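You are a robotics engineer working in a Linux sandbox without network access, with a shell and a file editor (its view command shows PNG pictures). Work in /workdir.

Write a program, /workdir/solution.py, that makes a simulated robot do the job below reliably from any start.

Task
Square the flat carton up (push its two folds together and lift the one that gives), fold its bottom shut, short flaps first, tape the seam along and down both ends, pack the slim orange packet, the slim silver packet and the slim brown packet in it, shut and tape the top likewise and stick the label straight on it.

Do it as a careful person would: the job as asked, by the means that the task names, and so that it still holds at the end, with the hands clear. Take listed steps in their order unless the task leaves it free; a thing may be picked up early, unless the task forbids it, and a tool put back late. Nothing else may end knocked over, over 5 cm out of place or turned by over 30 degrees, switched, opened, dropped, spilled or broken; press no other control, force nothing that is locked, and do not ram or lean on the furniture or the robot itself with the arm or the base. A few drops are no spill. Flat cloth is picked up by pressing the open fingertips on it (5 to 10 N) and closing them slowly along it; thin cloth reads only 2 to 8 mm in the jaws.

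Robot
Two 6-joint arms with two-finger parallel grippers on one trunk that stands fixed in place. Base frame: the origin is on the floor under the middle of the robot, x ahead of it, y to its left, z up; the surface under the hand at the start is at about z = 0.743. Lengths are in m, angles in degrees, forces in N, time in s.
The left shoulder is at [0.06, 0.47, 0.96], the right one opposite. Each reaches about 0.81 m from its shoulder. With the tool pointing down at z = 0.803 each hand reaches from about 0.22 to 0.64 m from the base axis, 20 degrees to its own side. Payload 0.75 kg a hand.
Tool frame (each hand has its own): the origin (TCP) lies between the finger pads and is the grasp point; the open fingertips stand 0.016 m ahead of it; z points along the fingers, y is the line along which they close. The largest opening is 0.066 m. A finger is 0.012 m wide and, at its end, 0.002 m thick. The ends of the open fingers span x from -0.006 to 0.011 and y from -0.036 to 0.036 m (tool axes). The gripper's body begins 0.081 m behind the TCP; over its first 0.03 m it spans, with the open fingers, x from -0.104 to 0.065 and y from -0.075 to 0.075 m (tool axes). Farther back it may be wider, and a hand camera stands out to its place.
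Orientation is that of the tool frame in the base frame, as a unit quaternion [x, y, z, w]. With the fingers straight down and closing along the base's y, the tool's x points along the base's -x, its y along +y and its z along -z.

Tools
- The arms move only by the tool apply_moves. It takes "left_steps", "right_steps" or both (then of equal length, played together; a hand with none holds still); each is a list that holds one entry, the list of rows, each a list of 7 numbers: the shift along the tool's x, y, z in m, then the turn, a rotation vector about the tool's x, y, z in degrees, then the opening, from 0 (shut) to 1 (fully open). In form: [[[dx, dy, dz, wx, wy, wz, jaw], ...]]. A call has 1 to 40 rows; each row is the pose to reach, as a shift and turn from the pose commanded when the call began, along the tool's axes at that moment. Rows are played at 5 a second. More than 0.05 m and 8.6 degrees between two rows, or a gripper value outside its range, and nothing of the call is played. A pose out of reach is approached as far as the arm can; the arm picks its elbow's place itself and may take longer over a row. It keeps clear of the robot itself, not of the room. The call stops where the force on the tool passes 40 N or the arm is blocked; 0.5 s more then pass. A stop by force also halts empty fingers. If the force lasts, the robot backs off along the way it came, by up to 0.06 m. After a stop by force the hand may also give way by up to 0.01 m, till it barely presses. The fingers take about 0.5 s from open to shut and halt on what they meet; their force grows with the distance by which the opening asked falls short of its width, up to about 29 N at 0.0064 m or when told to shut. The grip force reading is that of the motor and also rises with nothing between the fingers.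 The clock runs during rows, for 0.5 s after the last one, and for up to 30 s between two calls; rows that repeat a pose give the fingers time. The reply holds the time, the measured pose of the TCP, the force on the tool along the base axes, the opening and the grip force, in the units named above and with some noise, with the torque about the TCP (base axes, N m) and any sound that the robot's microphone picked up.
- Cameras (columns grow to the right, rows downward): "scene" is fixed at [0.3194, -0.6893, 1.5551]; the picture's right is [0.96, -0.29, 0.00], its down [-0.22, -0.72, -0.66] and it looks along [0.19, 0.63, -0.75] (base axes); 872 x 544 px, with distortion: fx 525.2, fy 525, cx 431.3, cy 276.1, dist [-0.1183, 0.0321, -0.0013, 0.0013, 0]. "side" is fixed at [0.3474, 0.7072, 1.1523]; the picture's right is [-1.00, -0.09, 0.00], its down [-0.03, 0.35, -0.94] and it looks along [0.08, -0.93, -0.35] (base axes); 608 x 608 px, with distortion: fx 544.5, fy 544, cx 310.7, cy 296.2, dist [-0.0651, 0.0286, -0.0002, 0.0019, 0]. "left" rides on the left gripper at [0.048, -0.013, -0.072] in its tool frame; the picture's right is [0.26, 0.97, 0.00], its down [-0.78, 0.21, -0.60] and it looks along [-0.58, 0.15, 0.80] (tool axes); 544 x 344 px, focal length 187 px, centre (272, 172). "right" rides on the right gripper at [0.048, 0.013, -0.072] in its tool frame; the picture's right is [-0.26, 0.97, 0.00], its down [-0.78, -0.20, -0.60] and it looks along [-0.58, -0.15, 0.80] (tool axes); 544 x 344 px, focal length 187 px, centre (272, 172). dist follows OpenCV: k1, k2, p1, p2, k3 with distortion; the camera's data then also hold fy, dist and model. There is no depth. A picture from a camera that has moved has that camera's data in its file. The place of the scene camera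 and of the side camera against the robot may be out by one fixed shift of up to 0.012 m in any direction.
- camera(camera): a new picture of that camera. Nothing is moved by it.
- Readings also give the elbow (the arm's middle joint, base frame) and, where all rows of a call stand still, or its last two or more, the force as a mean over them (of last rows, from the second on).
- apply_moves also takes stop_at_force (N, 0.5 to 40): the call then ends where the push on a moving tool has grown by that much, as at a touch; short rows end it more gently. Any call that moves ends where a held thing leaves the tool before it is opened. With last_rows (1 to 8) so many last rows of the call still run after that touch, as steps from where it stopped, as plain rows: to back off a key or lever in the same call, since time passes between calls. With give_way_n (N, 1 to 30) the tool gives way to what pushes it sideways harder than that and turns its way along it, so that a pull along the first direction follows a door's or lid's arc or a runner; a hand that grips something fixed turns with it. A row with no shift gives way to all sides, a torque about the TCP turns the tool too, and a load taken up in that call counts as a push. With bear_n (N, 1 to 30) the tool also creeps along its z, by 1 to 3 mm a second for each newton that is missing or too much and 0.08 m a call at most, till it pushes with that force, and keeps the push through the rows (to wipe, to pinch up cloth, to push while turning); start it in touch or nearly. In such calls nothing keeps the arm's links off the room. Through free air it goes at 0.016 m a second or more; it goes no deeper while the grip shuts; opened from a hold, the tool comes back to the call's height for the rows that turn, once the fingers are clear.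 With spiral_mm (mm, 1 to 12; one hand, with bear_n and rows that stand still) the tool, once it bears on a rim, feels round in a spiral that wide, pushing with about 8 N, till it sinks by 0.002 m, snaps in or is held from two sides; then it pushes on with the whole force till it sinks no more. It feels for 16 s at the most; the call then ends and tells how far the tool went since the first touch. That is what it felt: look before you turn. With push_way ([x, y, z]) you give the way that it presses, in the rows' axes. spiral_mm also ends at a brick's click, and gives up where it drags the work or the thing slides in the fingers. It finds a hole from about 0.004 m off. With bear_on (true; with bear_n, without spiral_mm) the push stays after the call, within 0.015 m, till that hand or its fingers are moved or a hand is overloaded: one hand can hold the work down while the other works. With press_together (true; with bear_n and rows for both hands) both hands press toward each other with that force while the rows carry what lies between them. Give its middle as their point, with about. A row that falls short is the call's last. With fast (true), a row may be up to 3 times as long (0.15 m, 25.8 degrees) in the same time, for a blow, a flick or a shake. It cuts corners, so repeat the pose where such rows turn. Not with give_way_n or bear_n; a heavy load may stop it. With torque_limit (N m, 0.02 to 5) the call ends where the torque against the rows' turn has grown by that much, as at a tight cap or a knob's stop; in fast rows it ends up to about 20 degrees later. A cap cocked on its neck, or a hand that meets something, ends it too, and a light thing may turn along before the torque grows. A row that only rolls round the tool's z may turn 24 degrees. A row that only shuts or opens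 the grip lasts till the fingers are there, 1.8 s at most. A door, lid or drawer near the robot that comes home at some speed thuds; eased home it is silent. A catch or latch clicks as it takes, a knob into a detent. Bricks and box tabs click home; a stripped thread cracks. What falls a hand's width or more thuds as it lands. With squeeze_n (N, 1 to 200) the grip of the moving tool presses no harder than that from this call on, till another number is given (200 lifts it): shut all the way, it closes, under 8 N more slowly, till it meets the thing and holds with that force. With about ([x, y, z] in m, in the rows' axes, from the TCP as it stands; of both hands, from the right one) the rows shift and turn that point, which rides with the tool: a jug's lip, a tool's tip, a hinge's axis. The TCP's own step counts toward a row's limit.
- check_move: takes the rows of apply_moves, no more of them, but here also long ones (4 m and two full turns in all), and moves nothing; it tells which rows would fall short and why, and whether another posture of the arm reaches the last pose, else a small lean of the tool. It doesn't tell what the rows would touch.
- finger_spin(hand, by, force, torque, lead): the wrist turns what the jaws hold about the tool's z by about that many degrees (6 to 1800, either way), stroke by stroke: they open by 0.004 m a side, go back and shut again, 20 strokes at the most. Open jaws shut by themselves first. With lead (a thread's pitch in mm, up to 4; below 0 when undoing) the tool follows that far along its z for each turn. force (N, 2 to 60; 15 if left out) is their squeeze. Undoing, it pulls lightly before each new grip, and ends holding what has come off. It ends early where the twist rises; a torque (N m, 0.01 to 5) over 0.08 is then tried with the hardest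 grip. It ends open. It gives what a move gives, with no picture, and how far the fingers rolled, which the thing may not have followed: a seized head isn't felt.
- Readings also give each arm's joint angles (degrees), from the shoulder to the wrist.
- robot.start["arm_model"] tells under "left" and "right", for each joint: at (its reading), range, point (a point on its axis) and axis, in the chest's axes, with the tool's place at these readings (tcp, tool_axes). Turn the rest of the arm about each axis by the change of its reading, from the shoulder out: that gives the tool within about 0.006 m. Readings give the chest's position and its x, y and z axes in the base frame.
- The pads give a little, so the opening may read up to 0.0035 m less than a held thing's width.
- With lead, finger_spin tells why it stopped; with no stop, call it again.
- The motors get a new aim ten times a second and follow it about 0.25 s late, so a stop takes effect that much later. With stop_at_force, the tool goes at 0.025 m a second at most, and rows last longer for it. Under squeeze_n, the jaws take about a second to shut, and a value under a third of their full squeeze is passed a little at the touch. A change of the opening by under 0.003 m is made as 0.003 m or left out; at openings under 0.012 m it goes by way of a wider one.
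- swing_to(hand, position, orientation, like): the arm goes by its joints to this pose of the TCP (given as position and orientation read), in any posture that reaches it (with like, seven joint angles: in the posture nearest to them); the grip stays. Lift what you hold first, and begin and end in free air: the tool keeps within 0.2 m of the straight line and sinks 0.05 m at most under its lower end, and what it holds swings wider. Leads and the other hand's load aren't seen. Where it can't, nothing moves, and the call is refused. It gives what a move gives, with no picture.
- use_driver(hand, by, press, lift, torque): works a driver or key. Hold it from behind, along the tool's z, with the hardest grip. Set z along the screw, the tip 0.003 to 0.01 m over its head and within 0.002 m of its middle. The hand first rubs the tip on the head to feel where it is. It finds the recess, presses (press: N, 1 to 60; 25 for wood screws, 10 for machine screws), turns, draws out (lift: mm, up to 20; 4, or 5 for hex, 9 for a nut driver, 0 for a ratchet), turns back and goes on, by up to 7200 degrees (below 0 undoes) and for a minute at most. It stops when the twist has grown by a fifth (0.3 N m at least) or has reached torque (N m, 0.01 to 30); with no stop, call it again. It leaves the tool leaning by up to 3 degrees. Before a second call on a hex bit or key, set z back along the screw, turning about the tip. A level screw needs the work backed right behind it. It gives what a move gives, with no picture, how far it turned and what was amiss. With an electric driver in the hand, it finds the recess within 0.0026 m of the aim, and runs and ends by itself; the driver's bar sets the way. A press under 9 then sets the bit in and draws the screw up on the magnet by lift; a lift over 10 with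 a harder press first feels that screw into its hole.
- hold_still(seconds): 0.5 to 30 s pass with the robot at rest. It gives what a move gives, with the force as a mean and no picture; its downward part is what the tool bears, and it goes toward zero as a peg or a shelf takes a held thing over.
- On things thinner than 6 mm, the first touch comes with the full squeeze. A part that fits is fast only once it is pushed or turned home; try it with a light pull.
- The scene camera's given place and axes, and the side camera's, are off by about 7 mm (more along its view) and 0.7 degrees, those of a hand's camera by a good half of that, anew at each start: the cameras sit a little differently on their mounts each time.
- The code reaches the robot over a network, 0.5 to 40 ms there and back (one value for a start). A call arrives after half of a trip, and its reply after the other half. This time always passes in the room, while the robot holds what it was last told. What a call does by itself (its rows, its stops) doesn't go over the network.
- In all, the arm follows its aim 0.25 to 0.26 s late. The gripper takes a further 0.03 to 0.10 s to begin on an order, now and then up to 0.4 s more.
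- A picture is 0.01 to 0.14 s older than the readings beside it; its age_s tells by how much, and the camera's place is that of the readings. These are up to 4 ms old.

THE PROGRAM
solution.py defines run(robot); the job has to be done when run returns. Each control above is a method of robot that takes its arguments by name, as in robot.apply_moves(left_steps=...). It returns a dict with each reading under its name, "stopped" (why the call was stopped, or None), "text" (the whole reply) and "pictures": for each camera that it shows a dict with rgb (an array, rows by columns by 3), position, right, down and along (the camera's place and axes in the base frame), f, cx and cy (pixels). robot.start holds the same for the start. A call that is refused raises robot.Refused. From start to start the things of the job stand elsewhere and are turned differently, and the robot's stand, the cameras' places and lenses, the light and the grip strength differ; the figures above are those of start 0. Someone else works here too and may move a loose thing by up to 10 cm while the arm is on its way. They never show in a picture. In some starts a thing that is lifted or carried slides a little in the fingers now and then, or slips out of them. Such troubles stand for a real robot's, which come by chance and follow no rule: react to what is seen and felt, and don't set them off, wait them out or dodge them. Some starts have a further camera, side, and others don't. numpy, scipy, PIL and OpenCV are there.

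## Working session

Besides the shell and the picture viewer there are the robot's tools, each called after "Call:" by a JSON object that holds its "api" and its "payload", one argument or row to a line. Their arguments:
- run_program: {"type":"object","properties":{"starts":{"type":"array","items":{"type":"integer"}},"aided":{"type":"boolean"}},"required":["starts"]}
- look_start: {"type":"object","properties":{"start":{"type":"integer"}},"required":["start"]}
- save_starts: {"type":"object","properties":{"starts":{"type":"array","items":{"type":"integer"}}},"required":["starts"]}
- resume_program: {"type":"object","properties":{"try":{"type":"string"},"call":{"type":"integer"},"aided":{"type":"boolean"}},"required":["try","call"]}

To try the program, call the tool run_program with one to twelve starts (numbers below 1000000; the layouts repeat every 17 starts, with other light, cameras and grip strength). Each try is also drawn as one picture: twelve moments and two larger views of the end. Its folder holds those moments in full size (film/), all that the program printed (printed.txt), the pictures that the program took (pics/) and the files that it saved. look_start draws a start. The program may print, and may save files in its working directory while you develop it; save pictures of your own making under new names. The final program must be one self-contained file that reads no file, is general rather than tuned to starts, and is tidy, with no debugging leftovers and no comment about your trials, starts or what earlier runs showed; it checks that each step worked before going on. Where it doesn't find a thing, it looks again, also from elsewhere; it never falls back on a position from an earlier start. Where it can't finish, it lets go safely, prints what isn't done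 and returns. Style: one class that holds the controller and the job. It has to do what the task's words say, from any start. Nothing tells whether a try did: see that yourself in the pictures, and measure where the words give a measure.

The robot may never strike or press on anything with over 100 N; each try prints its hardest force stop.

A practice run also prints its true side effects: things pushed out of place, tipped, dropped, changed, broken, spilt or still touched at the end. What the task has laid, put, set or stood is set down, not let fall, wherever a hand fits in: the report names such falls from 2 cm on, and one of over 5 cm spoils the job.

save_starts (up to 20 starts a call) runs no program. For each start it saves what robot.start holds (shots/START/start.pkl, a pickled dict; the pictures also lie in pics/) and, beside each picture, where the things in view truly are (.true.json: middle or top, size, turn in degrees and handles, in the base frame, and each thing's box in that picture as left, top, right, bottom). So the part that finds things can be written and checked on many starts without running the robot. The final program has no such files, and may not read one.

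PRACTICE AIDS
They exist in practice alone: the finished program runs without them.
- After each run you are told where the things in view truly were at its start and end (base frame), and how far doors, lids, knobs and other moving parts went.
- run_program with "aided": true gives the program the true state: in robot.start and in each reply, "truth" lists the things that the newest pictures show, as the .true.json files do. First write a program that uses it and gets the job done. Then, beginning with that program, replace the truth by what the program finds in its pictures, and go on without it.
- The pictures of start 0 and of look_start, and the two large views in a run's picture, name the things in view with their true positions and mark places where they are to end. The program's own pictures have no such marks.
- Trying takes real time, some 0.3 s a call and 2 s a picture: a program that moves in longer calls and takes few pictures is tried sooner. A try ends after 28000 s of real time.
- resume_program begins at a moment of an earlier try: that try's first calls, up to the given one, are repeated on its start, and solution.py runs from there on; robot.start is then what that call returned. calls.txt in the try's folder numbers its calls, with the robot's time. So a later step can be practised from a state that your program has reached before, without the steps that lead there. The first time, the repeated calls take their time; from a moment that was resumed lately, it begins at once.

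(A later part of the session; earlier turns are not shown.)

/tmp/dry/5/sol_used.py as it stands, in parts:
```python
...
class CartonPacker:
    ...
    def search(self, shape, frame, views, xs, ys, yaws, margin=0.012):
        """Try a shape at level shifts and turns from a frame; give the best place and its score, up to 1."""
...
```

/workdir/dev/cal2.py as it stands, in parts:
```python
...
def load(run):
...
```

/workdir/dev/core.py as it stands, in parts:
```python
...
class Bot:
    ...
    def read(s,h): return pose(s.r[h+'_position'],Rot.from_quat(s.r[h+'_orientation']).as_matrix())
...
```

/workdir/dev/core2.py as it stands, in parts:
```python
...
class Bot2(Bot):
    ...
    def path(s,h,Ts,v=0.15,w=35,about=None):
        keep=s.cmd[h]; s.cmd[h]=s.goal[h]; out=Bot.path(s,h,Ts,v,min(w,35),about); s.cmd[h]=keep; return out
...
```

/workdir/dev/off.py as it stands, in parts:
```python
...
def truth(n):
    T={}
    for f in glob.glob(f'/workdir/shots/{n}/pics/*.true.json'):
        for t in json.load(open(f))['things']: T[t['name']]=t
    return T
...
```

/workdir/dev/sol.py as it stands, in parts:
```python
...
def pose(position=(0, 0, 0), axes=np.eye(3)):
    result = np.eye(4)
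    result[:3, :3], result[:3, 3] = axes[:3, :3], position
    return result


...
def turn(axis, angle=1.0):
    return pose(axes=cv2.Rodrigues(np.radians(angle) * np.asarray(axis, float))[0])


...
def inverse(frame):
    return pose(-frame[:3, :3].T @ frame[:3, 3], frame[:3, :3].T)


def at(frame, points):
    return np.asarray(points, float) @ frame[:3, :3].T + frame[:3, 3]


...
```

```bash
cd /workdir/dev; cat > foldgap.py <<'E'
import sys,glob,json,os; sys.path.insert(0,'/workdir/dev')
from off import *
for st in sorted(map(int,os.listdir('/workdir/shots')),key=lambda s:(s%17,s)):
    T=truth(st); c=T['flat carton']; F=pose(c['centre'],turn(Z,c['yaw'])); o=[]
    for n,t in T.items():
        if 'packet' in n or 'feeder' in n:
            P=pose(t['centre'],turn(Z,t['yaw'])); s=np.array(t['size'])/2
            pts=at(inverse(F)@P,np.array([[a*s[0],b*s[1],0] for a in(-1,1) for b in(-1,1)]))
            o.append(f"{n.split()[-2][:3]} {1000*(-pts[:,0].max()):.0f}@{1000*pts[:,1].mean():.0f}")
    print(st,st%17,np.round(c['centre'],3),c['yaw'],c['size'],*o)
E
./py foldgap.py; sed -n 1,60p devrun.py
```

```text
0 0 [ 0.492 -0.134  0.744] -95.0 [0.24, 0.101, 0.004] ora 134@-121 sil 177@-34 bro 176@51
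"""dev wrapper round sol.CartonPacker: logging, truth comparison, checkpoints"""
import sys,os,re,pickle,time,traceback,types; sys.path.insert(0,'/workdir/dev')
import numpy as np
src=open('/workdir/dev/sol.py').read(); sol=types.ModuleType('sol'); exec(compile(src,'/workdir/dev/sol.py','exec'),sol.__dict__); globals().update({k:v for k,v in sol.__dict__.items() if k[0]!='_' and k!='run'})
np.set_printoptions(precision=3,suppress=True,linewidth=200,legacy='1.25')
heading=lambda F:np.degrees(np.arctan2(F[1,0],F[0,0]))
f0=lambda a,k=0:','.join('%.*f'%(k,x) for x in a)
class Dev(CartonPacker):
    def __init__(s,robot,state=None):
        CartonPacker.__init__(s,robot); s.n=0; s.T={}
        if state: s.__dict__.update(pickle.load(open('/workdir/runs/%s/state_%d.pkl'%state,'rb')))
        s.fake=robot.__class__.__name__=='Fake'; s.note(robot.start); globals()['logf']=open('log.txt','w',buffering=1); open('sol_used.py','w').write(src)
    def note(s,r):
        for t in r.get('truth') or []: s.T[t['name']]=t
    def save(s,tag=''):
        pickle.dump({k:v for k,v in s.__dict__.items() if k not in('robot','reading','logf','fake') and not callable(v)},open(f'state_{s.n}.pkl','wb')); print('CK',s.n,tag,'t',s.reading['time_s'],s.ang())
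    def ang(s):
        T=s.T
        if 'flat carton' not in T: return ''
        g=lambda n:'%.0f'%T['flat carton '+n]['now'] if 'flat carton '+n in T else '?'; t=T['flat carton']
        return f"c {f0(t['centre'],3)} y{t['yaw']:.0f} t{t['tilt']} w{g('left wall')} "+' '.join(e[0]+','.join(g(f'{n} {e} flap') for n in('left','right','front','back')) for e in('bottom','top'))
    def call(s,control,**kw):
        if s.room: return s.reading
        s.n+=1; r=CartonPacker.call(s,control,**kw); s.note(r)
        st=[f for f in traceback.extract_stack() if f.filename.endswith('sol.py') and f.name not in('play','call','<listcomp>')]
        where=' '.join(f'{f.name}:{f.lineno}' for f in st[-2:-1])+' '+(st[-1].name if st else '')
        extra=[l for l in r['text'].split('\n') if not re.match(r'(left_|right_|chest|time_s|taken|stops so far|(left|right) joints allow)',l)]
        if control=='camera':
            pickle.dump(dict(name=kw['camera'],pic=r['pictures'][kw['camera']],reading={k:v for k,v in s.reading.items() if k not in('pictures','truth')},T=dict(s.T),cal=(s.zero_error,s.mount_error,s.cast)),open(f'v{s.n:03d}.pkl','wb')) if not s.fake else 0
            print(s.n,where,kw['camera'],file=logf)
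        else:
            print(s.n,where,*[f"| {h[0]} e {f0((s.tool(h)-s.goal(h))[:3,3]*1000)} F {f0(r[h+'_wrist_force'])} w{s.width(h)*1000:.0f}" for h in HANDS if h+'_steps' in kw],'|',s.ang(),*extra,file=logf)
        for l in extra:
            if 'heard: rip' not in l: print('   >>',s.n,where,l[:200])
        return r
    def order(s,h,q):
        T=CartonPacker.order(s,h,q); return tool_pose(h,q) if s.fake else T
    def rehearse(s,step,options,*a):
        f=step.__func__; twins=[]
        def g(self,*b): self.why={}; f(self,*b); twins.append(self)
        c,r=CartonPacker.rehearse(s,types.MethodType(g,s),options,*a); T={h:twins[list(options).index(c[h])] for h in HANDS}
        print('  >',f.__name__,*[x for x in a if np.ndim(x)==0],list(c.values()),*[T[h].why[h] for h in HANDS if T[h].room[h]<.5],'room',*['%.1f'%T[h].room[h] for h in HANDS]); return c,r
    def blame(s,h,t):
        s.why[h]='%s@%s %s'%(h[0],[f.lineno for f in traceback.extract_stack() if f.filename.endswith('sol.py') and f.name not in('move','travel','solve','play','press','settle','grip')][-1],t)
    def solve(s,h,T):
        old=s.room and s.room[h]; q=CartonPacker.solve(s,h,T)
        if s.room and s.room[h]<old: s.blame(h,'far')
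        return q
    def play(s,paths,**k):
        old=s.room and dict(s.room); CartonPacker.play(s,paths,**k)
        for h in paths if s.room else []:
            if s.room[h]<min(old[h],.5):
                q=min(paths[h],key=lambda q:s.room_at(h,q)); m=np.minimum(q-s.zero_error[h]-JOINT_MIN,JOINT_MAX-q+s.zero_error[h])/JOINT_SPARE
                s.blame(h,'jump' if s.room_at(h,q)>s.room[h]+1e-6 else f'q{m.argmin()+1}' if m.min()<s.room[h]+1e-6 else 'obst')
    def true_box(s):
        t=s.T['flat carton']; F=pose([*t['centre'][:2],s.box[2,3]],turn(Z,t['yaw']))
        return min([shift(*s.offset[:2])@F@shift(0,k*.0865)@turn(Z,a) for k in(-1,1) for a in(0,180)],key=lambda B:gap(B,s.box)[0]+gap(B,s.box)[1]/1000)
    def find_box(s):
        if s.fake or s.room: return 0
        s.best=-1; d=CartonPacker.find_box(s); B=s.true_box(); print('  box',s.n,'moved %.0f'%(d*1000),'err',f0((s.box-B)[:2,3]*1000),'%.1f'%(heading(s.box)-heading(B)),'score %.2f'%s.best,'at',f0(s.box[:2,3],3),round(heading(s.box))); return dTraceback (most recent call last):
  File "/workdir/dev/foldgap.py", line 4, in <module>
    T=truth(st); c=T['flat carton']; F=pose(c['centre'],turn(Z,c['yaw'])); o=[]
                   ~^^^^^^^^^^^^^^^
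KeyError: 'flat carton'
```

```bash
cd /workdir/dev; cat > foldgap.py <<'E'
import sys,glob,json,os,pickle; sys.path.insert(0,'/workdir/dev')
from off import *
seen={}
for f in sorted(glob.glob('/workdir/runs/*/state_[678]?.pkl')):
    st=int(f.split('start')[1].split('/')[0])
    if int(f.split('/')[3][:3])>=37:
        T=pickle.load(open(f,'rb'))['T']
        if T['flat carton left wall']['now']<5 and sum('packet' in n for n in T)==3 and st not in seen: seen[st]=T
for st in sorted(seen,key=lambda s:(s%17,s)):
    T=seen[st]; c=T['flat carton']; F=pose(c['centre'],turn(Z,c['yaw'])); o=[]
    for n,t in sorted(T.items()):
        P=pose(t['centre'],turn(Z,t['yaw'])) if 'centre' in t and 'size' in t else None
        if 'packet' in n or 'feeder' in n or 'red tape gun'==n:
            s=np.array(t['size'])/2
            pts=at(inverse(F)@P,np.array([[a*s[0],b*s[1],0] for a in(-1,1) for b in(-1,1)]))
            o.append(f"{n.split()[-2][:3]} {1000*(-pts[:,0].max())-121 if 'gun' not in n else 1000*pts[:,0].min()-291:.0f}@{1000*pts[:,1].mean():.0f}")
    print(st,st%17,np.round(c['centre'][:2],3),c['yaw'],*o)
E
./py foldgap.py
```

```text
0 0 [ 0.492 -0.134] -95.0 lab 78@166 tap 51@13 bro 55@51 ora 13@-121 sil 56@-34
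17 0 [ 0.492 -0.134] -95.0 lab 78@166 tap 51@13 bro 55@51 ora 13@-121 sil 56@-34
34 0 [ 0.492 -0.134] -95.0 lab 78@166 tap 51@13 bro 55@51 ora 13@-121 sil 56@-34
51 0 [ 0.492 -0.134] -95.0 lab 78@166 tap 51@13 bro 55@51 ora 13@-121 sil 56@-34
68 0 [ 0.492 -0.134] -95.0 lab 78@166 tap 51@13 bro 55@50 ora 13@-121 sil 56@-34
1003 0 [ 0.492 -0.134] -95.0 lab 78@166 tap 51@13 bro 55@51 ora 13@-121 sil 56@-34
1 1 [ 0.483 -0.062] -71.0 lab 48@251 tap 27@-7 bro 73@115 ora 51@-65 sil 94@35
35 1 [ 0.483 -0.062] -71.0 lab 48@251 tap 27@-7 bro 73@115 ora 51@-65 sil 94@35
69 1 [ 0.483 -0.062] -71.0 lab 48@251 tap 27@-7 bro 73@115 ora 51@-65 sil 94@35
2 2 [ 0.384 -0.075] -68.0 lab -37@358 tap 64@-30 bro 9@197 ora 26@39 sil 167@109
19 2 [ 0.384 -0.075] -68.0 lab -37@358 tap 64@-30 bro 9@197 ora 26@39 sil 167@109
36 2 [ 0.384 -0.075] -68.0 lab -37@358 tap 64@-30 bro 9@197 ora 26@39 sil 167@109
3 3 [ 0.499 -0.101] -105.0 lab 90@98 tap -7@172 bro 70@-18 ora 7@-202 sil 87@-136
20 3 [ 0.449 -0.103] -105.0 lab 90@99 tap -7@172 bro 70@-18 ora 7@-202 sil 87@-136
37 3 [ 0.449 -0.103] -105.0 lab 90@99 tap -7@172 bro 70@-18 ora 7@-202 sil 87@-136
4 4 [ 0.454 -0.016] -66.0 lab -32@323 tap 10@-53 bro 52@217 ora 43@-11 sil 30@73
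21 4 [ 0.454 -0.016] -66.0 lab -32@323 tap 10@-53 bro 52@217 ora 43@-11 sil 30@73
38 4 [ 0.454 -0.017] -66.0 lab -32@323 tap 9@-53 bro 53@218 ora 44@-10 sil 31@73
5 5 [ 0.457 -0.124] -85.0 lab 33@203 tap 33@57 bro 141@101 ora 157@-77 sil 117@8
22 5 [ 0.457 -0.124] -85.0 lab 33@203 tap 33@57 bro 141@101 ora 157@-77 sil 117@8
39 5 [ 0.457 -0.124] -85.0 lab 33@203 tap 33@57 bro 141@101 ora 157@-77 sil 117@8
56 5 [ 0.457 -0.124] -85.0 lab 33@203 tap 33@57 bro 141@101 ora 157@-77 sil 117@8
6 6 [ 0.418 -0.152] -90.0 lab 95@173 tap 32@-11 bro 78@56 ora 88@-114 sil 83@-29
23 6 [ 0.47  -0.105] -90.0 lab 96@173 tap 32@-11 bro 79@56 ora 89@-113 sil 84@-29
40 6 [ 0.418 -0.152] -90.0 lab 95@173 tap 32@-11 bro 78@56 ora 88@-114 sil 83@-29
7 7 [0.422 0.   ] -101.0 lab 45@121 tap -13@140 bro 40@-17 ora 70@-207 sil 55@-109
24 7 [0.472 0.002] -101.0 lab 45@121 tap -13@140 bro 40@-17 ora 70@-207 sil 55@-109
41 7 [0.472 0.002] -101.0 lab 45@121 tap -13@140 bro 39@-18 ora 70@-207 sil 55@-109
8 8 [ 0.487 -0.068] -92.0 lab 31@218 tap 20@66 bro 29@59 ora 134@-115 sil 62@-18
25 8 [ 0.487 -0.068] -92.0 lab 31@218 tap 20@66 bro 29@59 ora 134@-115 sil 62@-18
42 8 [ 0.487 -0.069] -92.0 lab 31@218 tap 19@66 bro 30@59 ora 135@-115 sil 63@-18
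59 8 [ 0.487 -0.069] -92.0 lab 31@218 tap 19@66 bro 30@59 ora 135@-115 sil 63@-18
9 9 [ 0.421 -0.06 ] -77.0 lab 49@214 tap 7@-39 bro 67@83 ora 73@-94 sil 30@-13
26 9 [ 0.421 -0.06 ] -77.0 lab 49@214 tap 6@-39 bro 67@82 ora 73@-94 sil 30@-13
43 9 [ 0.421 -0.06 ] -77.0 lab 49@214 tap 7@-39 bro 67@83 ora 73@-94 sil 30@-13
10 10 [0.413 0.   ] -82.0 lab 65@237 tap 44@28 bro 44@112 ora 132@-70 sil 49@26
27 10 [ 0.363 -0.004] -82.0 lab 64@238 tap 44@28 bro 43@113 ora 132@-70 sil 49@26
44 10 [ 0.363 -0.004] -82.0 lab 64@238 tap 44@28 bro 43@113 ora 132@-70 sil 49@26
11 11 [ 0.347 -0.11 ] -88.0 lab 73@281 tap -14@76 bro 39@141 ora 100@-46 sil 36@54
28 11 [ 0.399 -0.061] -88.0 lab 72@281 tap -13@74 bro 39@140 ora 99@-47 sil 35@54
45 11 [ 0.399 -0.061] -88.0 lab 72@281 tap -13@75 bro 39@140 ora 99@-47 sil 35@54
62 11 [ 0.347 -0.11 ] -88.0 lab 72@281 tap -14@76 bro 39@141 ora 100@-46 sil 36@54
12 12 [0.34  0.001] -61.0 lab -81@325 tap 85@-1 bro -20@210 ora 59@56 sil 30@130
29 12 [ 0.444 -0.039] -61.0 lab -82@326 tap 85@-1 bro -21@211 ora 59@56 sil 30@131
46 12 [ 0.444 -0.039] -61.0 lab -82@326 tap 85@-1 bro -21@211 ora 59@56 sil 30@131
63 12 [0.34  0.001] -61.0 lab -81@325 tap 85@-1 bro -20@210 ora 59@56 sil 30@130
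1015 12 [0.34  0.001] -61.0 lab -81@325 tap 85@-1 bro -20@210 ora 59@56 sil 30@130
13 13 [ 0.467 -0.079] -74.0 lab 15@252 tap 20@-48 bro 80@106 ora 116@-75 sil 39@0
30 13 [ 0.467 -0.079] -74.0 lab 15@252 tap 20@-48 bro 80@106 ora 116@-75 sil 39@0
47 13 [ 0.467 -0.079] -74.0 lab 15@252 tap 20@-48 bro 80@106 ora 116@-75 sil 39@0
64 13 [ 0.467 -0.079] -74.0 lab 15@252 tap 20@-48 bro 80@106 ora 116@-75 sil 39@0
14 14 [0.472 0.228] -53.0 lab 29@144 tap 72@72 bro 26@34 ora 26@-139 sil 22@-42
65 14 [ 0.5   -0.123] -98.0 lab 29@144 tap 73@72 bro 26@34 ora 27@-139 sil 23@-43
15 15 [ 0.436 -0.034] -89.0 lab 27@224 tap -5@11 bro 105@73 ora 180@-91 sil 88@-24
32 15 [ 0.436 -0.034] -89.0 lab 27@224 tap -5@11 bro 105@73 ora 180@-91 sil 88@-24
49 15 [ 0.436 -0.034] -89.0 lab 27@224 tap -5@11 bro 105@73 ora 180@-91 sil 88@-24
66 15 [ 0.436 -0.034] -89.0 lab 27@224 tap -5@11 bro 105@73 ora 180@-91 sil 88@-24
16 16 [ 0.492 -0.123] -95.0 lab 79@167 tap 52@14 bro 156@41 ora 56@-119 sil 56@-33
33 16 [ 0.492 -0.123] -95.0 lab 79@167 tap 52@14 bro 156@41 ora 56@-119 sil 56@-33
50 16 [ 0.492 -0.123] -95.0 lab 79@167 tap 52@14 bro 156@41 ora 56@-119 sil 56@-33
67 16 [ 0.492 -0.123] -95.0 lab 79@167 tap 52@14 bro 156@41 ora 56@-119 sil 56@-33
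```

```bash
cd /workdir/dev; sed -n 1305,1400p sol.py; grep -n "broken\|side eff" -r /workdir/runs/093_start65/*.txt | head; tail -30 /workdir/runs/093_start65/out.txt | cut -c1-160
```

```text
    def find_packet(self, colour, views, reach, yaws):
        """Find a packet on the table, within reach of where it is thought to be; gives how far off that was."""
        feeder, half = self.obstacles["feeder"]
        self.overlook(at(feeder, block(*zip(-half, half))), views, colour)
        known = self.packet
        self.packet, score = self.pinpoint([(PACKET, colour)], known, views, reach, yaws)
        self.require(score * np.sqrt(len(views)) > 0.33, f"the {colour} packet isn't in sight")
        return gap(known, self.packet)[0]

    def pack(self, colour, side, option):
        """Take a packet by its sides and lay it lengthwise in the box, a little to one side of the middle."""
        off_centre, spin, lean = option["left"]
        held = turn(Z, spin) @ shift(-off_centre)

        def grasp(frame, up, lean=lean):
            return tip_at(frame, (0, 0, 0.008 + up), aim((sin(lean), 0, -cos(lean)), -X))

        self.jaw["left"] = 1.0
        self.obstacles["box"] = (self.box, np.array([HALF_LENGTH, HALF_WIDTH, RIM]) + 0.015)
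        self.travel(left=grasp(self.packet @ held, 0.2))
        self.move(left=grasp(self.packet @ held @ shift(-0.04), 0.1, 8))
        self.require(self.room or self.find_packet(colour, self.look("left"), 0.1, range(-16, 17, 8)) < 0.025,
                     f"the {colour} packet was moved")
        packet = self.packet @ held
        self.move(left=grasp(packet, 0.025))
        self.settle("left")
        self.move(speed=0.025, wary=True, left=grasp(packet, 0))
        self.grip("left", 0, 9)
        self.require(0.04 < self.width("left") < 0.06, f"the fingers missed the {colour} packet")
        self.lift("left", grasp(packet, 0.1), shift(min(0.0, 0.45 - packet[0, 3])) @ grasp(packet, 0.21))
        self.travel(speed=0.12, left=grasp(self.floor() @ shift(-0.1, 0.2), 0.245))
        del self.obstacles["box"]
        self.move(left=grasp(self.floor() @ shift(-0.065), 0.24))
        self.find_box()
        bed = self.floor()
        self.move(left=[grasp(bed @ shift(-0.03), 0.18), grasp(bed @ shift(-0.013), 0.13)])
        self.move(speed=0.025, wary=True, left=[grasp(bed, 0.09), grasp(bed @ shift(y=0.005 * side), 0.035)])
        self.settle("left")
        self.move(speed=0.025, left=grasp(bed @ shift(y=0.005 * side), 0.009))
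        self.require(self.width("left") > 0.04, f"the {colour} packet slipped from the fingers")
        self.grip("left", 0.058)
        self.move(left=[grasp(bed, 0.09), grasp(bed @ shift(-0.05), 0.2)])

    def rake(self, lean):
        """Draw a packet toward the robot with the open fingers, clear of the label feeder."""
        packet = self.packet @ turn(Z, 90)
        packet = packet @ turn(Z, 180 * (packet[0, 0] < 0))

        def tool(x, z):
            return tip_at(packet, (x, 0, z), aim((sin(lean["left"]), 0, -cos(lean["left"])), X))

        self.jaw["left"] = 1.0
        self.travel(left=tool(-0.02, 0.13))
        self.move(speed=0.06, left=[tool(0.03, 0.04), tool(0.042, 0.025), tool(0.042, 0.006), tool(-0.035, 0.006)])
        self.move(left=[tool(-0.025, 0.03), tool(-0.04, 0.13)])

    def sweep(self, way, grip):
        """Slide the box sideways and back, to push off a packet that lies too near it for the hand."""
        self.lead_by_flap([self.box, *self.to_spot(self.box @ shift(y=way))], self.find_box, grip)

    def floor(self):
        return self.box @ shift(z=0.0075 - TAPED)

    def find_packed(self, colour):
        """Look into the box; gives whether the packet is in it."""
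        self.view_box()
        views = self.look_from("right", at(self.box, (-0.01, -0.02, 0.17)), self.floor()[:3, 3])
        self.packet, score = self.pinpoint([(PACKET, "orange")], self.floor(), views, 0.066, range(-90, 90, 9))
        if colour != "orange":
            shade = "pale" if colour == "silver" else colour
            self.overlook(at(self.packet, PACKET), views, shade)
            self.packet, score = self.pinpoint([(PACKET, shade)], self.floor(), views, 0.066, range(-90, 90, 9))
        return score > 0.38

    def shove(self, side, spin):
        """Push the packet in the middle of the box squarely against a long wall, to make room for the next."""
        along, across, _ = at(inverse(self.box), self.packet[:3, 3])
        behind = np.clip(side * across - 0.032, -0.07, 0)

        def tool(x, y, z=0.012):
            tip, body = (along + x, side * y, z), np.array([0.022 * cos(spin["right"]), 0, z + 0.115])
            return tip_at(self.floor(), tip, aim(tip - body, cos(spin["right"]) * X))

        self.jaw["right"] = 0.0
        self.travel(right=tool(0, behind, 0.22))
        self.move(right=tool(0, behind, 0.04))
        self.settle("right")
        self.move(speed=0.05, right=[tool(0, behind), tool(0, 0.018), tool(0, -0.005)])
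        for x, depth in ((0.04, 0.024), (-0.04, 0.03), (0.04, 0.03)):
            self.move(speed=0.06, right=[tool(x, y) for y in (-0.005, depth, depth, -0.005)])
        self.move(right=[tool(0, 0, 0.04), tool(0, 0, 0.22)])

    # ------------------------------------------------------------ the label

    def find_label(self, views, reach):
  lying 166 err 10,13,-42 -1.3 skew 2 score 0.18
  > open_up [10, 10] room 1.0 1.0
  > square_up [10, 10] room 1.0 1.0
  > open_up [10, 10] room 1.0 1.0
!! 170 ['square_carton:1478', 'open_carton:1473', 'open_up:873', 'find_lying:817'] c 0.515,-0.066,0.791 y-90 t21 w21 b0,1,0,0 t0,0,1,0
Couldn't square it up: the carton isn't in sight
  lying 181 err 25,106,-42 -9.3 skew 29 score 0.27
  > square_up [10, 25] room 1.0 0.7
!! 185 ['square_carton:1479', 'square_up:908', 'find_lying:817'] c 0.515,-0.066,0.791 y-90 t21 w21 b0,1,0,0 t0,0,1,0
Couldn't square it up: the carton isn't in sight
  lying 196 err 8,14,-42 -0.6 skew 2 score 0.19
  > open_up [10, 10] room 1.0 1.0
  > square_up [10, 10] room 1.0 1.0
  > open_up [10, 10] room 1.0 1.0
  lying 200 err -2,11,-42 0.9 skew 2 score 0.16
  lying 214 err 23,112,-43 -9.5 skew 32 score 0.33
  > square_up [10, 45] room 1.0 0.9
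  lying 218 err 16,81,-43 -11.6 skew 38 score 0.18
!! 218 ['square_carton:1479', 'square_up:908'] c 0.509,-0.062,0.792 y-90 t22 w23 b1,1,0,-0 t0,0,1,0
Couldn't square it up: the carton was moved
  lying 229 err 19,156,-43 -5.2 skew 29 score 0.23
  > square_up [10, 45] room 1.0 0.7
!! 233 ['square_carton:1479', 'square_up:908', 'find_lying:817'] c 0.509,-0.062,0.792 y-90 t22 w23 b1,1,0,-0 t0,0,1,0
Couldn't square it up: the carton isn't in sight
  lying 244 err 16,133,-43 -6.3 skew 32 score 0.23
  > square_up [10, 45] room 1.0 0.9
  lying 248 err 24,101,-43 -5.8 skew 23 score 0.17
!! 248 ['square_carton:1479', 'square_up:908'] c 0.509,-0.062,0.792 y-90 t22 w23 b1,1,0,-0 t0,0,1,0
Couldn't square it up: the carton was moved
GAVE UP 3
```

```bash
cd /workdir/dev; for r in 093_62 093_67; do echo $r; grep -n "open_up" /workdir/runs/${r/_/_start}/log.txt | cut -d: -f2- | cut -c1-150 | head -32; done
```

```text
093_62
87 open_up:872 travel | l e 0,1,-1 F -1,3,1 w0 | r e -1,-1,-2 F -2,-1,1 w66 | c 0.347,-0.110,0.735 y-88 t0 w2 b0,-0,0,0 t0,-0,0,0
91 open_up:874 move | l e 0,0,2 F -2,3,1 w0 | r e -1,1,-1 F 1,-0,0 w66 | c 0.347,-0.110,0.735 y-88 t0 w2 b0,-0,0,0 t0,-0,0,0
92 open_up:875 move | l e 1,1,2 F -1,3,1 w0 | r e -0,1,-2 F -1,-1,1 w66 | c 0.347,-0.110,0.735 y-88 t0 w2 b0,-0,0,0 t0,-0,0,0
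93 open_up:876 settle | l e 0,-1,1 F -2,4,2 w0 | r e 1,1,2 F 1,0,-2 w66 | c 0.347,-0.110,0.735 y-88 t0 w2 b0,-0,0,0 t0,-0,0,0
94 open_up:876 settle | r e -0,-1,-1 F -1,0,-0 w66 | c 0.347,-0.110,0.735 y-88 t0 w2 b0,-0,0,0 t0,-0,0,0
95 open_up:876 settle | r e 0,0,3 F 2,1,-2 w66 | c 0.347,-0.110,0.735 y-88 t0 w2 b0,-0,0,0 t0,-0,0,0
96 open_up:877 press | l e -2,-5,1 F -2,14,2 w0 | r e 3,-1,2 F 1,-11,-1 w66 | c 0.347,-0.113,0.735 y-88 t0 w2 b0,-0,0,0 t0,-0,0,0
97 open_up:879 move | l e -18,-30,13 F -1,2,1 w0 | r e -5,19,3 F -1,0,-1 w66 | c 0.346,-0.125,0.735 y-87 t0 w2 b0,-0,0,0 t0,-0,0,0
98 open_up:881 move | l e -6,-20,9 F 1,0,1 w0 | r e -4,7,3 F -0,-0,-1 w66 | c 0.346,-0.125,0.735 y-87 t0 w2 b0,-0,0,0 t0,-0,0,0
99 open_up:890 move | l e -2,-5,-2 F 2,-2,-2 w0 | r e -3,1,2 F -0,2,-2 w66 | c 0.346,-0.125,0.735 y-87 t0 w2 b0,-0,0,0 t0,-0,0,0
116 open_up:872 travel | l e 1,0,-1 F -2,2,-0 w0 | r e 1,-1,-0 F 1,0,1 w66 | c 0.346,-0.125,0.735 y-87 t0 w2 b0,-0,0,0 t0,-0,0,0
120 open_up:874 move | l e -1,1,1 F -2,2,3 w0 | r e -2,0,-1 F 2,0,1 w66 | c 0.346,-0.125,0.735 y-87 t0 w2 b0,-0,0,0 t0,-0,0,0
121 open_up:875 move | l e 2,2,2 F -2,3,2 w0 | r e -2,-2,-2 F 0,-1,-0 w66 | c 0.346,-0.125,0.735 y-87 t0 w2 b0,-0,0,0 t0,-0,0,0
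122 open_up:876 settle | l e 0,1,0 F -2,5,4 w0 | r e 2,-0,2 F 2,0,-2 w66 | c 0.346,-0.125,0.735 y-87 t0 w2 b0,-0,0,0 t0,-0,0,0
123 open_up:876 settle | l e 1,-0,0 F -2,7,6 w0 | r e -1,0,-2 F -0,-1,2 w66 | c 0.346,-0.125,0.735 y-87 t0 w2 b0,-0,0,0 t0,-0,0,0
124 open_up:876 settle | r e -0,2,1 F 1,0,-2 w66 | c 0.346,-0.125,0.735 y-87 t0 w2 b0,-0,0,0 t0,-0,0,0
125 open_up:877 press | l e -1,-5,1 F -2,15,4 w0 | r e 1,-1,1 F 2,-12,-2 w66 | c 0.346,-0.128,0.735 y-86 t0 w2 b0,-0,0,0 t0,-0,0,0
126 open_up:879 move | l e -3,-5,0 F -3,22,4 w0 | r e 3,-1,2 F 0,-20,0 w66 | c 0.347,-0.129,0.735 y-86 t0 w11 b0,-0,0,0 t0,-0,0,0
127 open_up:881 move | l e -1,-6,0 F -1,10,2 w0 | r e 5,-2,1 F -0,-9,1 w66 | c 0.348,-0.130,0.735 y-86 t0 w31 b0,-0,0,0 t0,-0,0,0
128 open_up:885 move | l e -1,-6,0 F -3,13,4 w0 | r e 9,-7,4 F -4,-16,11 w66 | c 0.351,-0.134,0.736 y-85 t0 w81 b0,-0,0,0 t0,-0,0,0
129 open_up:886 wait | c 0.351,-0.134,0.736 y-85 t0 w81 b0,-0,0,0 t0,-0,0,0
130 open_up:888 move | l e -0,-6,1 F -1,2,4 w0 | r e 4,-3,1 F 2,-5,5 w66 | c 0.348,-0.131,0.735 y-86 t0 w31 b0,-0,0,0 t0,-0,0,0
131 open_up:890 move | l e -1,-3,-1 F 2,-2,-2 w0 | r e -0,2,1 F -1,-0,-3 w66 | c 0.348,-0.129,0.735 y-87 t0 w26 b0,-0,0,0 t0,-0,0,0
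093_67
88 open_up:872 travel | l e -0,-1,1 F -4,3,0 w0 | r e -1,-1,-0 F -2,-0,-0 w66 | c 0.492,-0.123,0.748 y-95 t0 w2 b0,-0,0,0 t0,-0,0,0
92 open_up:874 move | l e -0,-1,1 F -1,2,1 w0 | r e -0,-0,-0 F 1,-1,1 w66 | c 0.492,-0.123,0.748 y-95 t0 w2 b0,-0,0,0 t0,-0,0,0
93 open_up:875 move | l e 1,1,2 F -4,3,1 w0 | r e -0,-1,-1 F -3,0,1 w66 | c 0.492,-0.123,0.748 y-95 t0 w2 b0,-0,0,0 t0,-0,0,0
94 open_up:876 settle | l e 0,-0,-0 F -3,3,2 w0 | r e 2,0,3 F 1,-0,-2 w66 | c 0.492,-0.123,0.748 y-95 t0 w2 b0,-0,0,0 t0,-0,0,0
95 open_up:876 settle | r e -0,-1,-2 F -3,0,0 w66 | c 0.492,-0.123,0.748 y-95 t0 w2 b0,-0,0,0 t0,-0,0,0
96 open_up:876 settle | r e 1,1,3 F 0,-1,-2 w66 | c 0.492,-0.123,0.748 y-95 t0 w2 b0,-0,0,0 t0,-0,0,0
97 open_up:877 press | l e -2,-3,-0 F -3,17,2 w0 | r e 1,2,3 F -0,-13,-2 w66 | c 0.492,-0.123,0.748 y-95 t0 w2 b0,-0,0,0 t0,-0,0,0
98 open_up:879 move | l e -54,-51,5 F -4,3,2 w0 | r e -6,37,5 F -1,1,-2 w66 | c 0.469,-0.168,0.748 y-85 t0 w2 b0,-0,0,0 t0,-0,0,0
99 open_up:881 move | l e -21,-25,5 F -2,2,0 w0 | r e -4,15,2 F -0,-0,-2 w66 | c 0.469,-0.168,0.748 y-85 t0 w2 b0,-0,0,0 t0,-0,0,0
100 open_up:890 move | l e -8,-6,-3 F 4,-3,-2 w0 | r e -4,8,-0 F -1,0,-2 w66 | c 0.469,-0.168,0.748 y-85 t0 w2 b0,-0,0,0 t0,-0,0,0
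117 open_up:872 travel | l e -1,1,1 F -2,3,1 w0 | r e 0,0,-2 F -3,-1,1 w66 | c 0.469,-0.168,0.748 y-85 t0 w2 b0,-0,0,0 t0,-0,0,0
121 open_up:874 move | l e -0,-1,3 F -1,1,1 w0 | r e 1,2,3 F 0,0,6 w66 | c 0.469,-0.168,0.748 y-85 t0 w2 b0,-0,0,0 t0,-0,0,0
122 open_up:875 move | l e -0,0,2 F -3,4,0 w0 | r e -1,0,0 F 2,0,-0 w66 | c 0.469,-0.168,0.748 y-85 t0 w2 b0,-0,0,0 t0,-0,0,0
123 open_up:876 settle | l e -0,0,-0 F -2,3,1 w0 | c 0.469,-0.168,0.748 y-85 t0 w2 b0,-0,0,0 t0,-0,0,0
124 open_up:877 press | l e -2,-3,1 F -3,14,1 w0 | r e -1,2,-1 F 2,-12,1 w66 | c 0.469,-0.168,0.749 y-85 t0 w2 b0,-0,0,0 t0,-0,0,0
125 open_up:879 move | l e -2,-2,0 F -5,20,4 w0 | r e 3,3,1 F 2,-18,-0 w66 | c 0.471,-0.167,0.748 y-84 t0 w11 b0,-0,0,0 t0,-0,0,0
126 open_up:881 move | l e -1,-3,1 F -2,8,0 w0 | r e 0,0,1 F 0,-5,0 w66 | c 0.471,-0.170,0.749 y-85 t0 w32 b0,-0,0,0 t0,-0,0,0
127 open_up:885 move | l e -3,-4,0 F -1,4,-1 w0 | r e 3,-5,5 F -1,-6,1 w66 | c 0.471,-0.172,0.749 y-84 t1 w80 b0,-0,0,0 t0,-0,0,0
128 open_up:886 wait | c 0.471,-0.172,0.749 y-84 t1 w80 b0,-0,0,0 t0,-0,0,0
129 open_up:888 move | l e 0,-3,1 F 1,-0,1 w0 | r e 1,-2,-1 F 1,-1,3 w66 | c 0.472,-0.170,0.749 y-85 t0 w30 b0,-0,0,0 t0,-0,0,0
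130 open_up:890 move | l e -1,-0,-3 F 3,-2,-2 w0 | r e 0,1,-0 F -0,-0,-2 w66 | c 0.471,-0.170,0.748 y-85 t0 w26 b0,-0,0,0 t0,-0,0,0
```

```bash
cd /workdir/dev; cat > openstat.py <<'E'
import glob,re
for f in sorted(glob.glob('/workdir/runs/0[5-9]*/log.txt')):
    try: src=open(f.replace('log.txt','sol_used.py')).read()
    except: continue
    m=re.search(r'height = \(([\d., ]+)\)\[self.tries',src)
    L=[l for l in open(f) if ' open_up:' in l]; out=[]
    for i,l in enumerate(L):
        if ' press ' in l and i+2<len(L):
            g=re.findall(r'([lr]) e (\S+) F (\S+)',l); w=re.search(r' t\S+ w(\S+)',L[i+2]).group(1)
            g2=re.findall(r'([lr]) e (\S+) F (\S+)',L[i+1])
            out.append(f"[{'OK ' if int(w)>15 else 'BAD'} lz{g[0][1].split(',')[2]} F{g[0][2].split(',')[2]} rz{g[1][1].split(',')[2]} F{g[1][2].split(',',1)[1]} -> {g2[0][2].split(',')[1]},{g2[1][2].split(',')[1]}]")
    if out: print(f.split('/')[3],m and m.group(1)[:14],*out)
E
./py openstat.py; grep -l "stays flat" /workdir/runs/087*/printed.txt
```

```text
051_start0 None [OK  lz-0 F3 rz-1 F-11,1 -> 22,-17]
051_start10 None [BAD lz-0 F3 rz3 F-13,-1 -> 1,1] [OK  lz-0 F2 rz0 F-18,2 -> 23,-20]
051_start3 None [OK  lz-0 F2 rz-0 F-12,0 -> 19,-16]
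051_start7 None [OK  lz2 F10 rz1 F-13,2 -> 20,-14]
054_start1 None [OK  lz3 F3 rz-2 F-11,1 -> 20,-16]
054_start13 None [OK  lz0 F2 rz0 F-12,2 -> 20,-17]
054_start16 None [OK  lz-1 F3 rz-1 F-10,1 -> 19,-14]
054_start2 None [OK  lz0 F4 rz-2 F-12,-1 -> 18,-16]
054_start4 None [OK  lz1 F4 rz-1 F-10,-1 -> 17,-14]
054_start6 None [BAD lz1 F2 rz3 F-11,-1 -> 2,-0] [OK  lz0 F1 rz-2 F-17,0 -> 24,-19]
056_start0 None [OK  lz-1 F1 rz-0 F-14,0 -> 24,-19]
056_start11 None [OK  lz2 F2 rz2 F-13,-2 -> 21,-19]
056_start5 None [OK  lz1 F2 rz-0 F-11,2 -> 21,-17]
056_start8 None [OK  lz-0 F5 rz0 F-13,-0 -> 22,-18]
056_start9 None [BAD lz9 F-0 rz4 F-0,-1 -> 2,0] [OK  lz0 F0 rz0 F-18,-2 -> 23,-21]
059_start0 None [OK  lz-1 F1 rz-2 F-12,0 -> 24,-19]
059_start12 None [OK  lz1 F0 rz0 F-9,-2 -> 20,-17]
059_start15 None [OK  lz-0 F3 rz1 F-13,0 -> 20,-20]
059_start6 None [BAD lz1 F2 rz2 F-14,-1 -> 2,0] [OK  lz1 F3 rz1 F-18,-0 -> 25,-21]
064_start0 None [OK  lz-0 F2 rz-0 F-12,1 -> 23,-18]
064_start1 None [OK  lz-0 F5 rz2 F-12,-1 -> 22,-18]
064_start10 None [OK  lz0 F2 rz-1 F-17,2 -> 21,-19]
064_start15 None [OK  lz1 F11 rz1 F-16,2 -> 22,-21]
064_start3 None [OK  lz-0 F4 rz2 F-13,1 -> 21,-19]
064_start4 None [OK  lz1 F4 rz-0 F-13,0 -> 22,-17]
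066_start13 None [OK  lz-1 F2 rz-2 F-12,2 -> 20,-16]
066_start15 None [OK  lz0 F2 rz0 F-14,2 -> 21,-19]
066_start16 None [OK  lz-0 F3 rz0 F-12,1 -> 20,-16]
066_start3 None [OK  lz-0 F1 rz2 F-13,2 -> 20,-16]
070_start19 None [OK  lz1 F1 rz1 F-14,-2 -> 19,-17]
070_start21 None [OK  lz2 F2 rz1 F-14,1 -> 20,-17]
070_start22 None [OK  lz2 F2 rz-2 F-12,2 -> 18,-15]
070_start23 None [OK  lz0 F2 rz1 F-14,-0 -> 22,-21]
070_start24 None [OK  lz2 F4 rz1 F-14,-0 -> 20,-19]
070_start25 None [OK  lz-0 F3 rz-0 F-14,2 -> 21,-18]
070_start26 None [OK  lz-1 F-0 rz-1 F-12,3 -> 18,-18]
070_start27 None [OK  lz2 F1 rz1 F-9,0 -> 19,-16]
071_start17 None [OK  lz1 F0 rz0 F-16,1 -> 20,-16]
071_start19 None [OK  lz3 F1 rz-2 F-11,-2 -> 19,-17]
071_start20 None [OK  lz-1 F3 rz0 F-12,1 -> 20,-17]
071_start27 None [OK  lz2 F3 rz-3 F-16,2 -> 21,-18]
071_start28 None [OK  lz2 F2 rz-1 F-13,0 -> 22,-18]
071_start29 None [OK  lz1 F4 rz-0 F-12,-1 -> 19,-16]
071_start30 None [OK  lz-1 F6 rz-0 F-10,-2 -> 21,-17]
071_start32 None [OK  lz-1 F2 rz1 F-15,0 -> 22,-20]
072_start33 None [OK  lz-1 F1 rz2 F-11,-2 -> 22,-18]
072_start34 None [OK  lz0 F6 rz2 F-12,-3 -> 21,-18]
072_start35 None [OK  lz2 F3 rz1 F-12,-2 -> 22,-18]
072_start36 None [OK  lz3 F1 rz-3 F-11,1 -> 20,-16]
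072_start37 None [OK  lz-1 F0 rz1 F-13,0 -> 21,-18]
072_start38 None [OK  lz1 F4 rz-4 F-14,3 -> 22,-18] [BAD lz2 F3 rz2 F-17,-2 -> 2,-1] [BAD lz4 F0 rz2 F-14,-1 -> 1,-1] [BAD lz1 F2 rz-0 F-14,1 -> 2,-1] [OK  lz0 F4 rz-2 F-10,-0 -> 16,-13]
072_start39 None [OK  lz1 F2 rz1 F-12,-2 -> 19,-16]
072_start40 None [OK  lz1 F2 rz1 F-12,-2 -> 23,-19]
072_start41 None [OK  lz2 F9 rz1 F-15,0 -> 19,-19]
072_start42 None [OK  lz-1 F2 rz1 F-13,1 -> 20,-18]
075_start35 0.0095, 0.008, [OK  lz1 F3 rz-2 F-13,2 -> 21,-17]
075_start36 0.0095, 0.008, [OK  lz2 F-0 rz1 F-11,-2 -> 21,-17]
075_start38 0.0095, 0.008, [OK  lz0 F-1 rz-1 F-10,0 -> 20,-17]
075_start40 0.0095, 0.008, [OK  lz-0 F0 rz1 F-12,-1 -> 22,-17]
076_start33 0.0095, 0.008, [OK  lz-1 F0 rz2 F-12,-2 -> 19,-17]
076_start36 0.0095, 0.008, [OK  lz2 F1 rz-1 F-11,-1 -> 19,-16]
076_start38 0.0095, 0.008, [OK  lz0 F-1 rz-1 F-11,-1 -> 19,-16]
076_start40 0.0095, 0.008, [OK  lz-1 F1 rz-3 F-11,1 -> 19,-18]
082_start43 0.0095, 0.008, [OK  lz3 F0 rz-3 F-12,1 -> 17,-16]
082_start44 0.0095, 0.008, [OK  lz-0 F2 rz-2 F-15,1 -> 22,-19]
082_start45 0.0095, 0.008, [OK  lz0 F3 rz-1 F-14,0 -> 22,-19]
082_start46 0.0095, 0.008, [OK  lz1 F5 rz-1 F-9,-1 -> 20,-17]
082_start47 0.0095, 0.008, [BAD lz4 F1 rz4 F0,-1 -> 2,0] [BAD lz3 F-3 rz0 F-6,7 -> 2,-1] [OK  lz2 F1 rz-4 F-11,-1 -> 20,-16]
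082_start49 0.0095, 0.008, [OK  lz0 F6 rz-1 F-17,2 -> 24,-21]
082_start50 0.0095, 0.008, [OK  lz-0 F7 rz-0 F-10,0 -> 22,-18]
082_start51 0.0095, 0.008, [OK  lz0 F0 rz-1 F-12,0 -> 22,-20]
086_start1003 0.0095, 0.008, [OK  lz0 F5 rz0 F-11,1 -> 24,-17]
086_start1015 0.0095, 0.008, [OK  lz1 F4 rz1 F-15,-2 -> 22,-19]
088_start56 0.0095, 0.008, [OK  lz1 F1 rz1 F-12,-2 -> 19,-19]
088_start59 0.0095, 0.008, [OK  lz0 F2 rz1 F-13,1 -> 21,-18]
093_start62 0.0095, 0.008, [BAD lz1 F2 rz2 F-11,-1 -> 2,0] [OK  lz1 F4 rz1 F-12,-2 -> 22,-20]
093_start63 0.0095, 0.008, [OK  lz1 F1 rz-1 F-13,3 -> 20,-18]
093_start64 0.0095, 0.008, [OK  lz-0 F-1 rz1 F-11,-1 -> 21,-18]
093_start65 0.0095, 0.008, [OK  lz2 F10 rz1 F-13,1 -> 19,-17] [OK  lz15 F28 rz2 F-6,4 -> 7,0]
093_start66 0.0095, 0.008, [OK  lz-1 F-0 rz3 F-12,-1 -> 21,-20]
093_start67 0.0095, 0.008, [BAD lz-0 F2 rz3 F-13,-2 -> 3,1] [OK  lz1 F1 rz-1 F-12,1 -> 20,-18]
093_start68 0.0095, 0.008, [OK  lz-1 F1 rz-2 F-12,1 -> 21,-17]
093_start69 0.0095, 0.008, [OK  lz-0 F6 rz-2 F-11,0 -> 20,-17]
/workdir/runs/087_start54/printed.txt
/workdir/runs/087_start61/printed.txt
```

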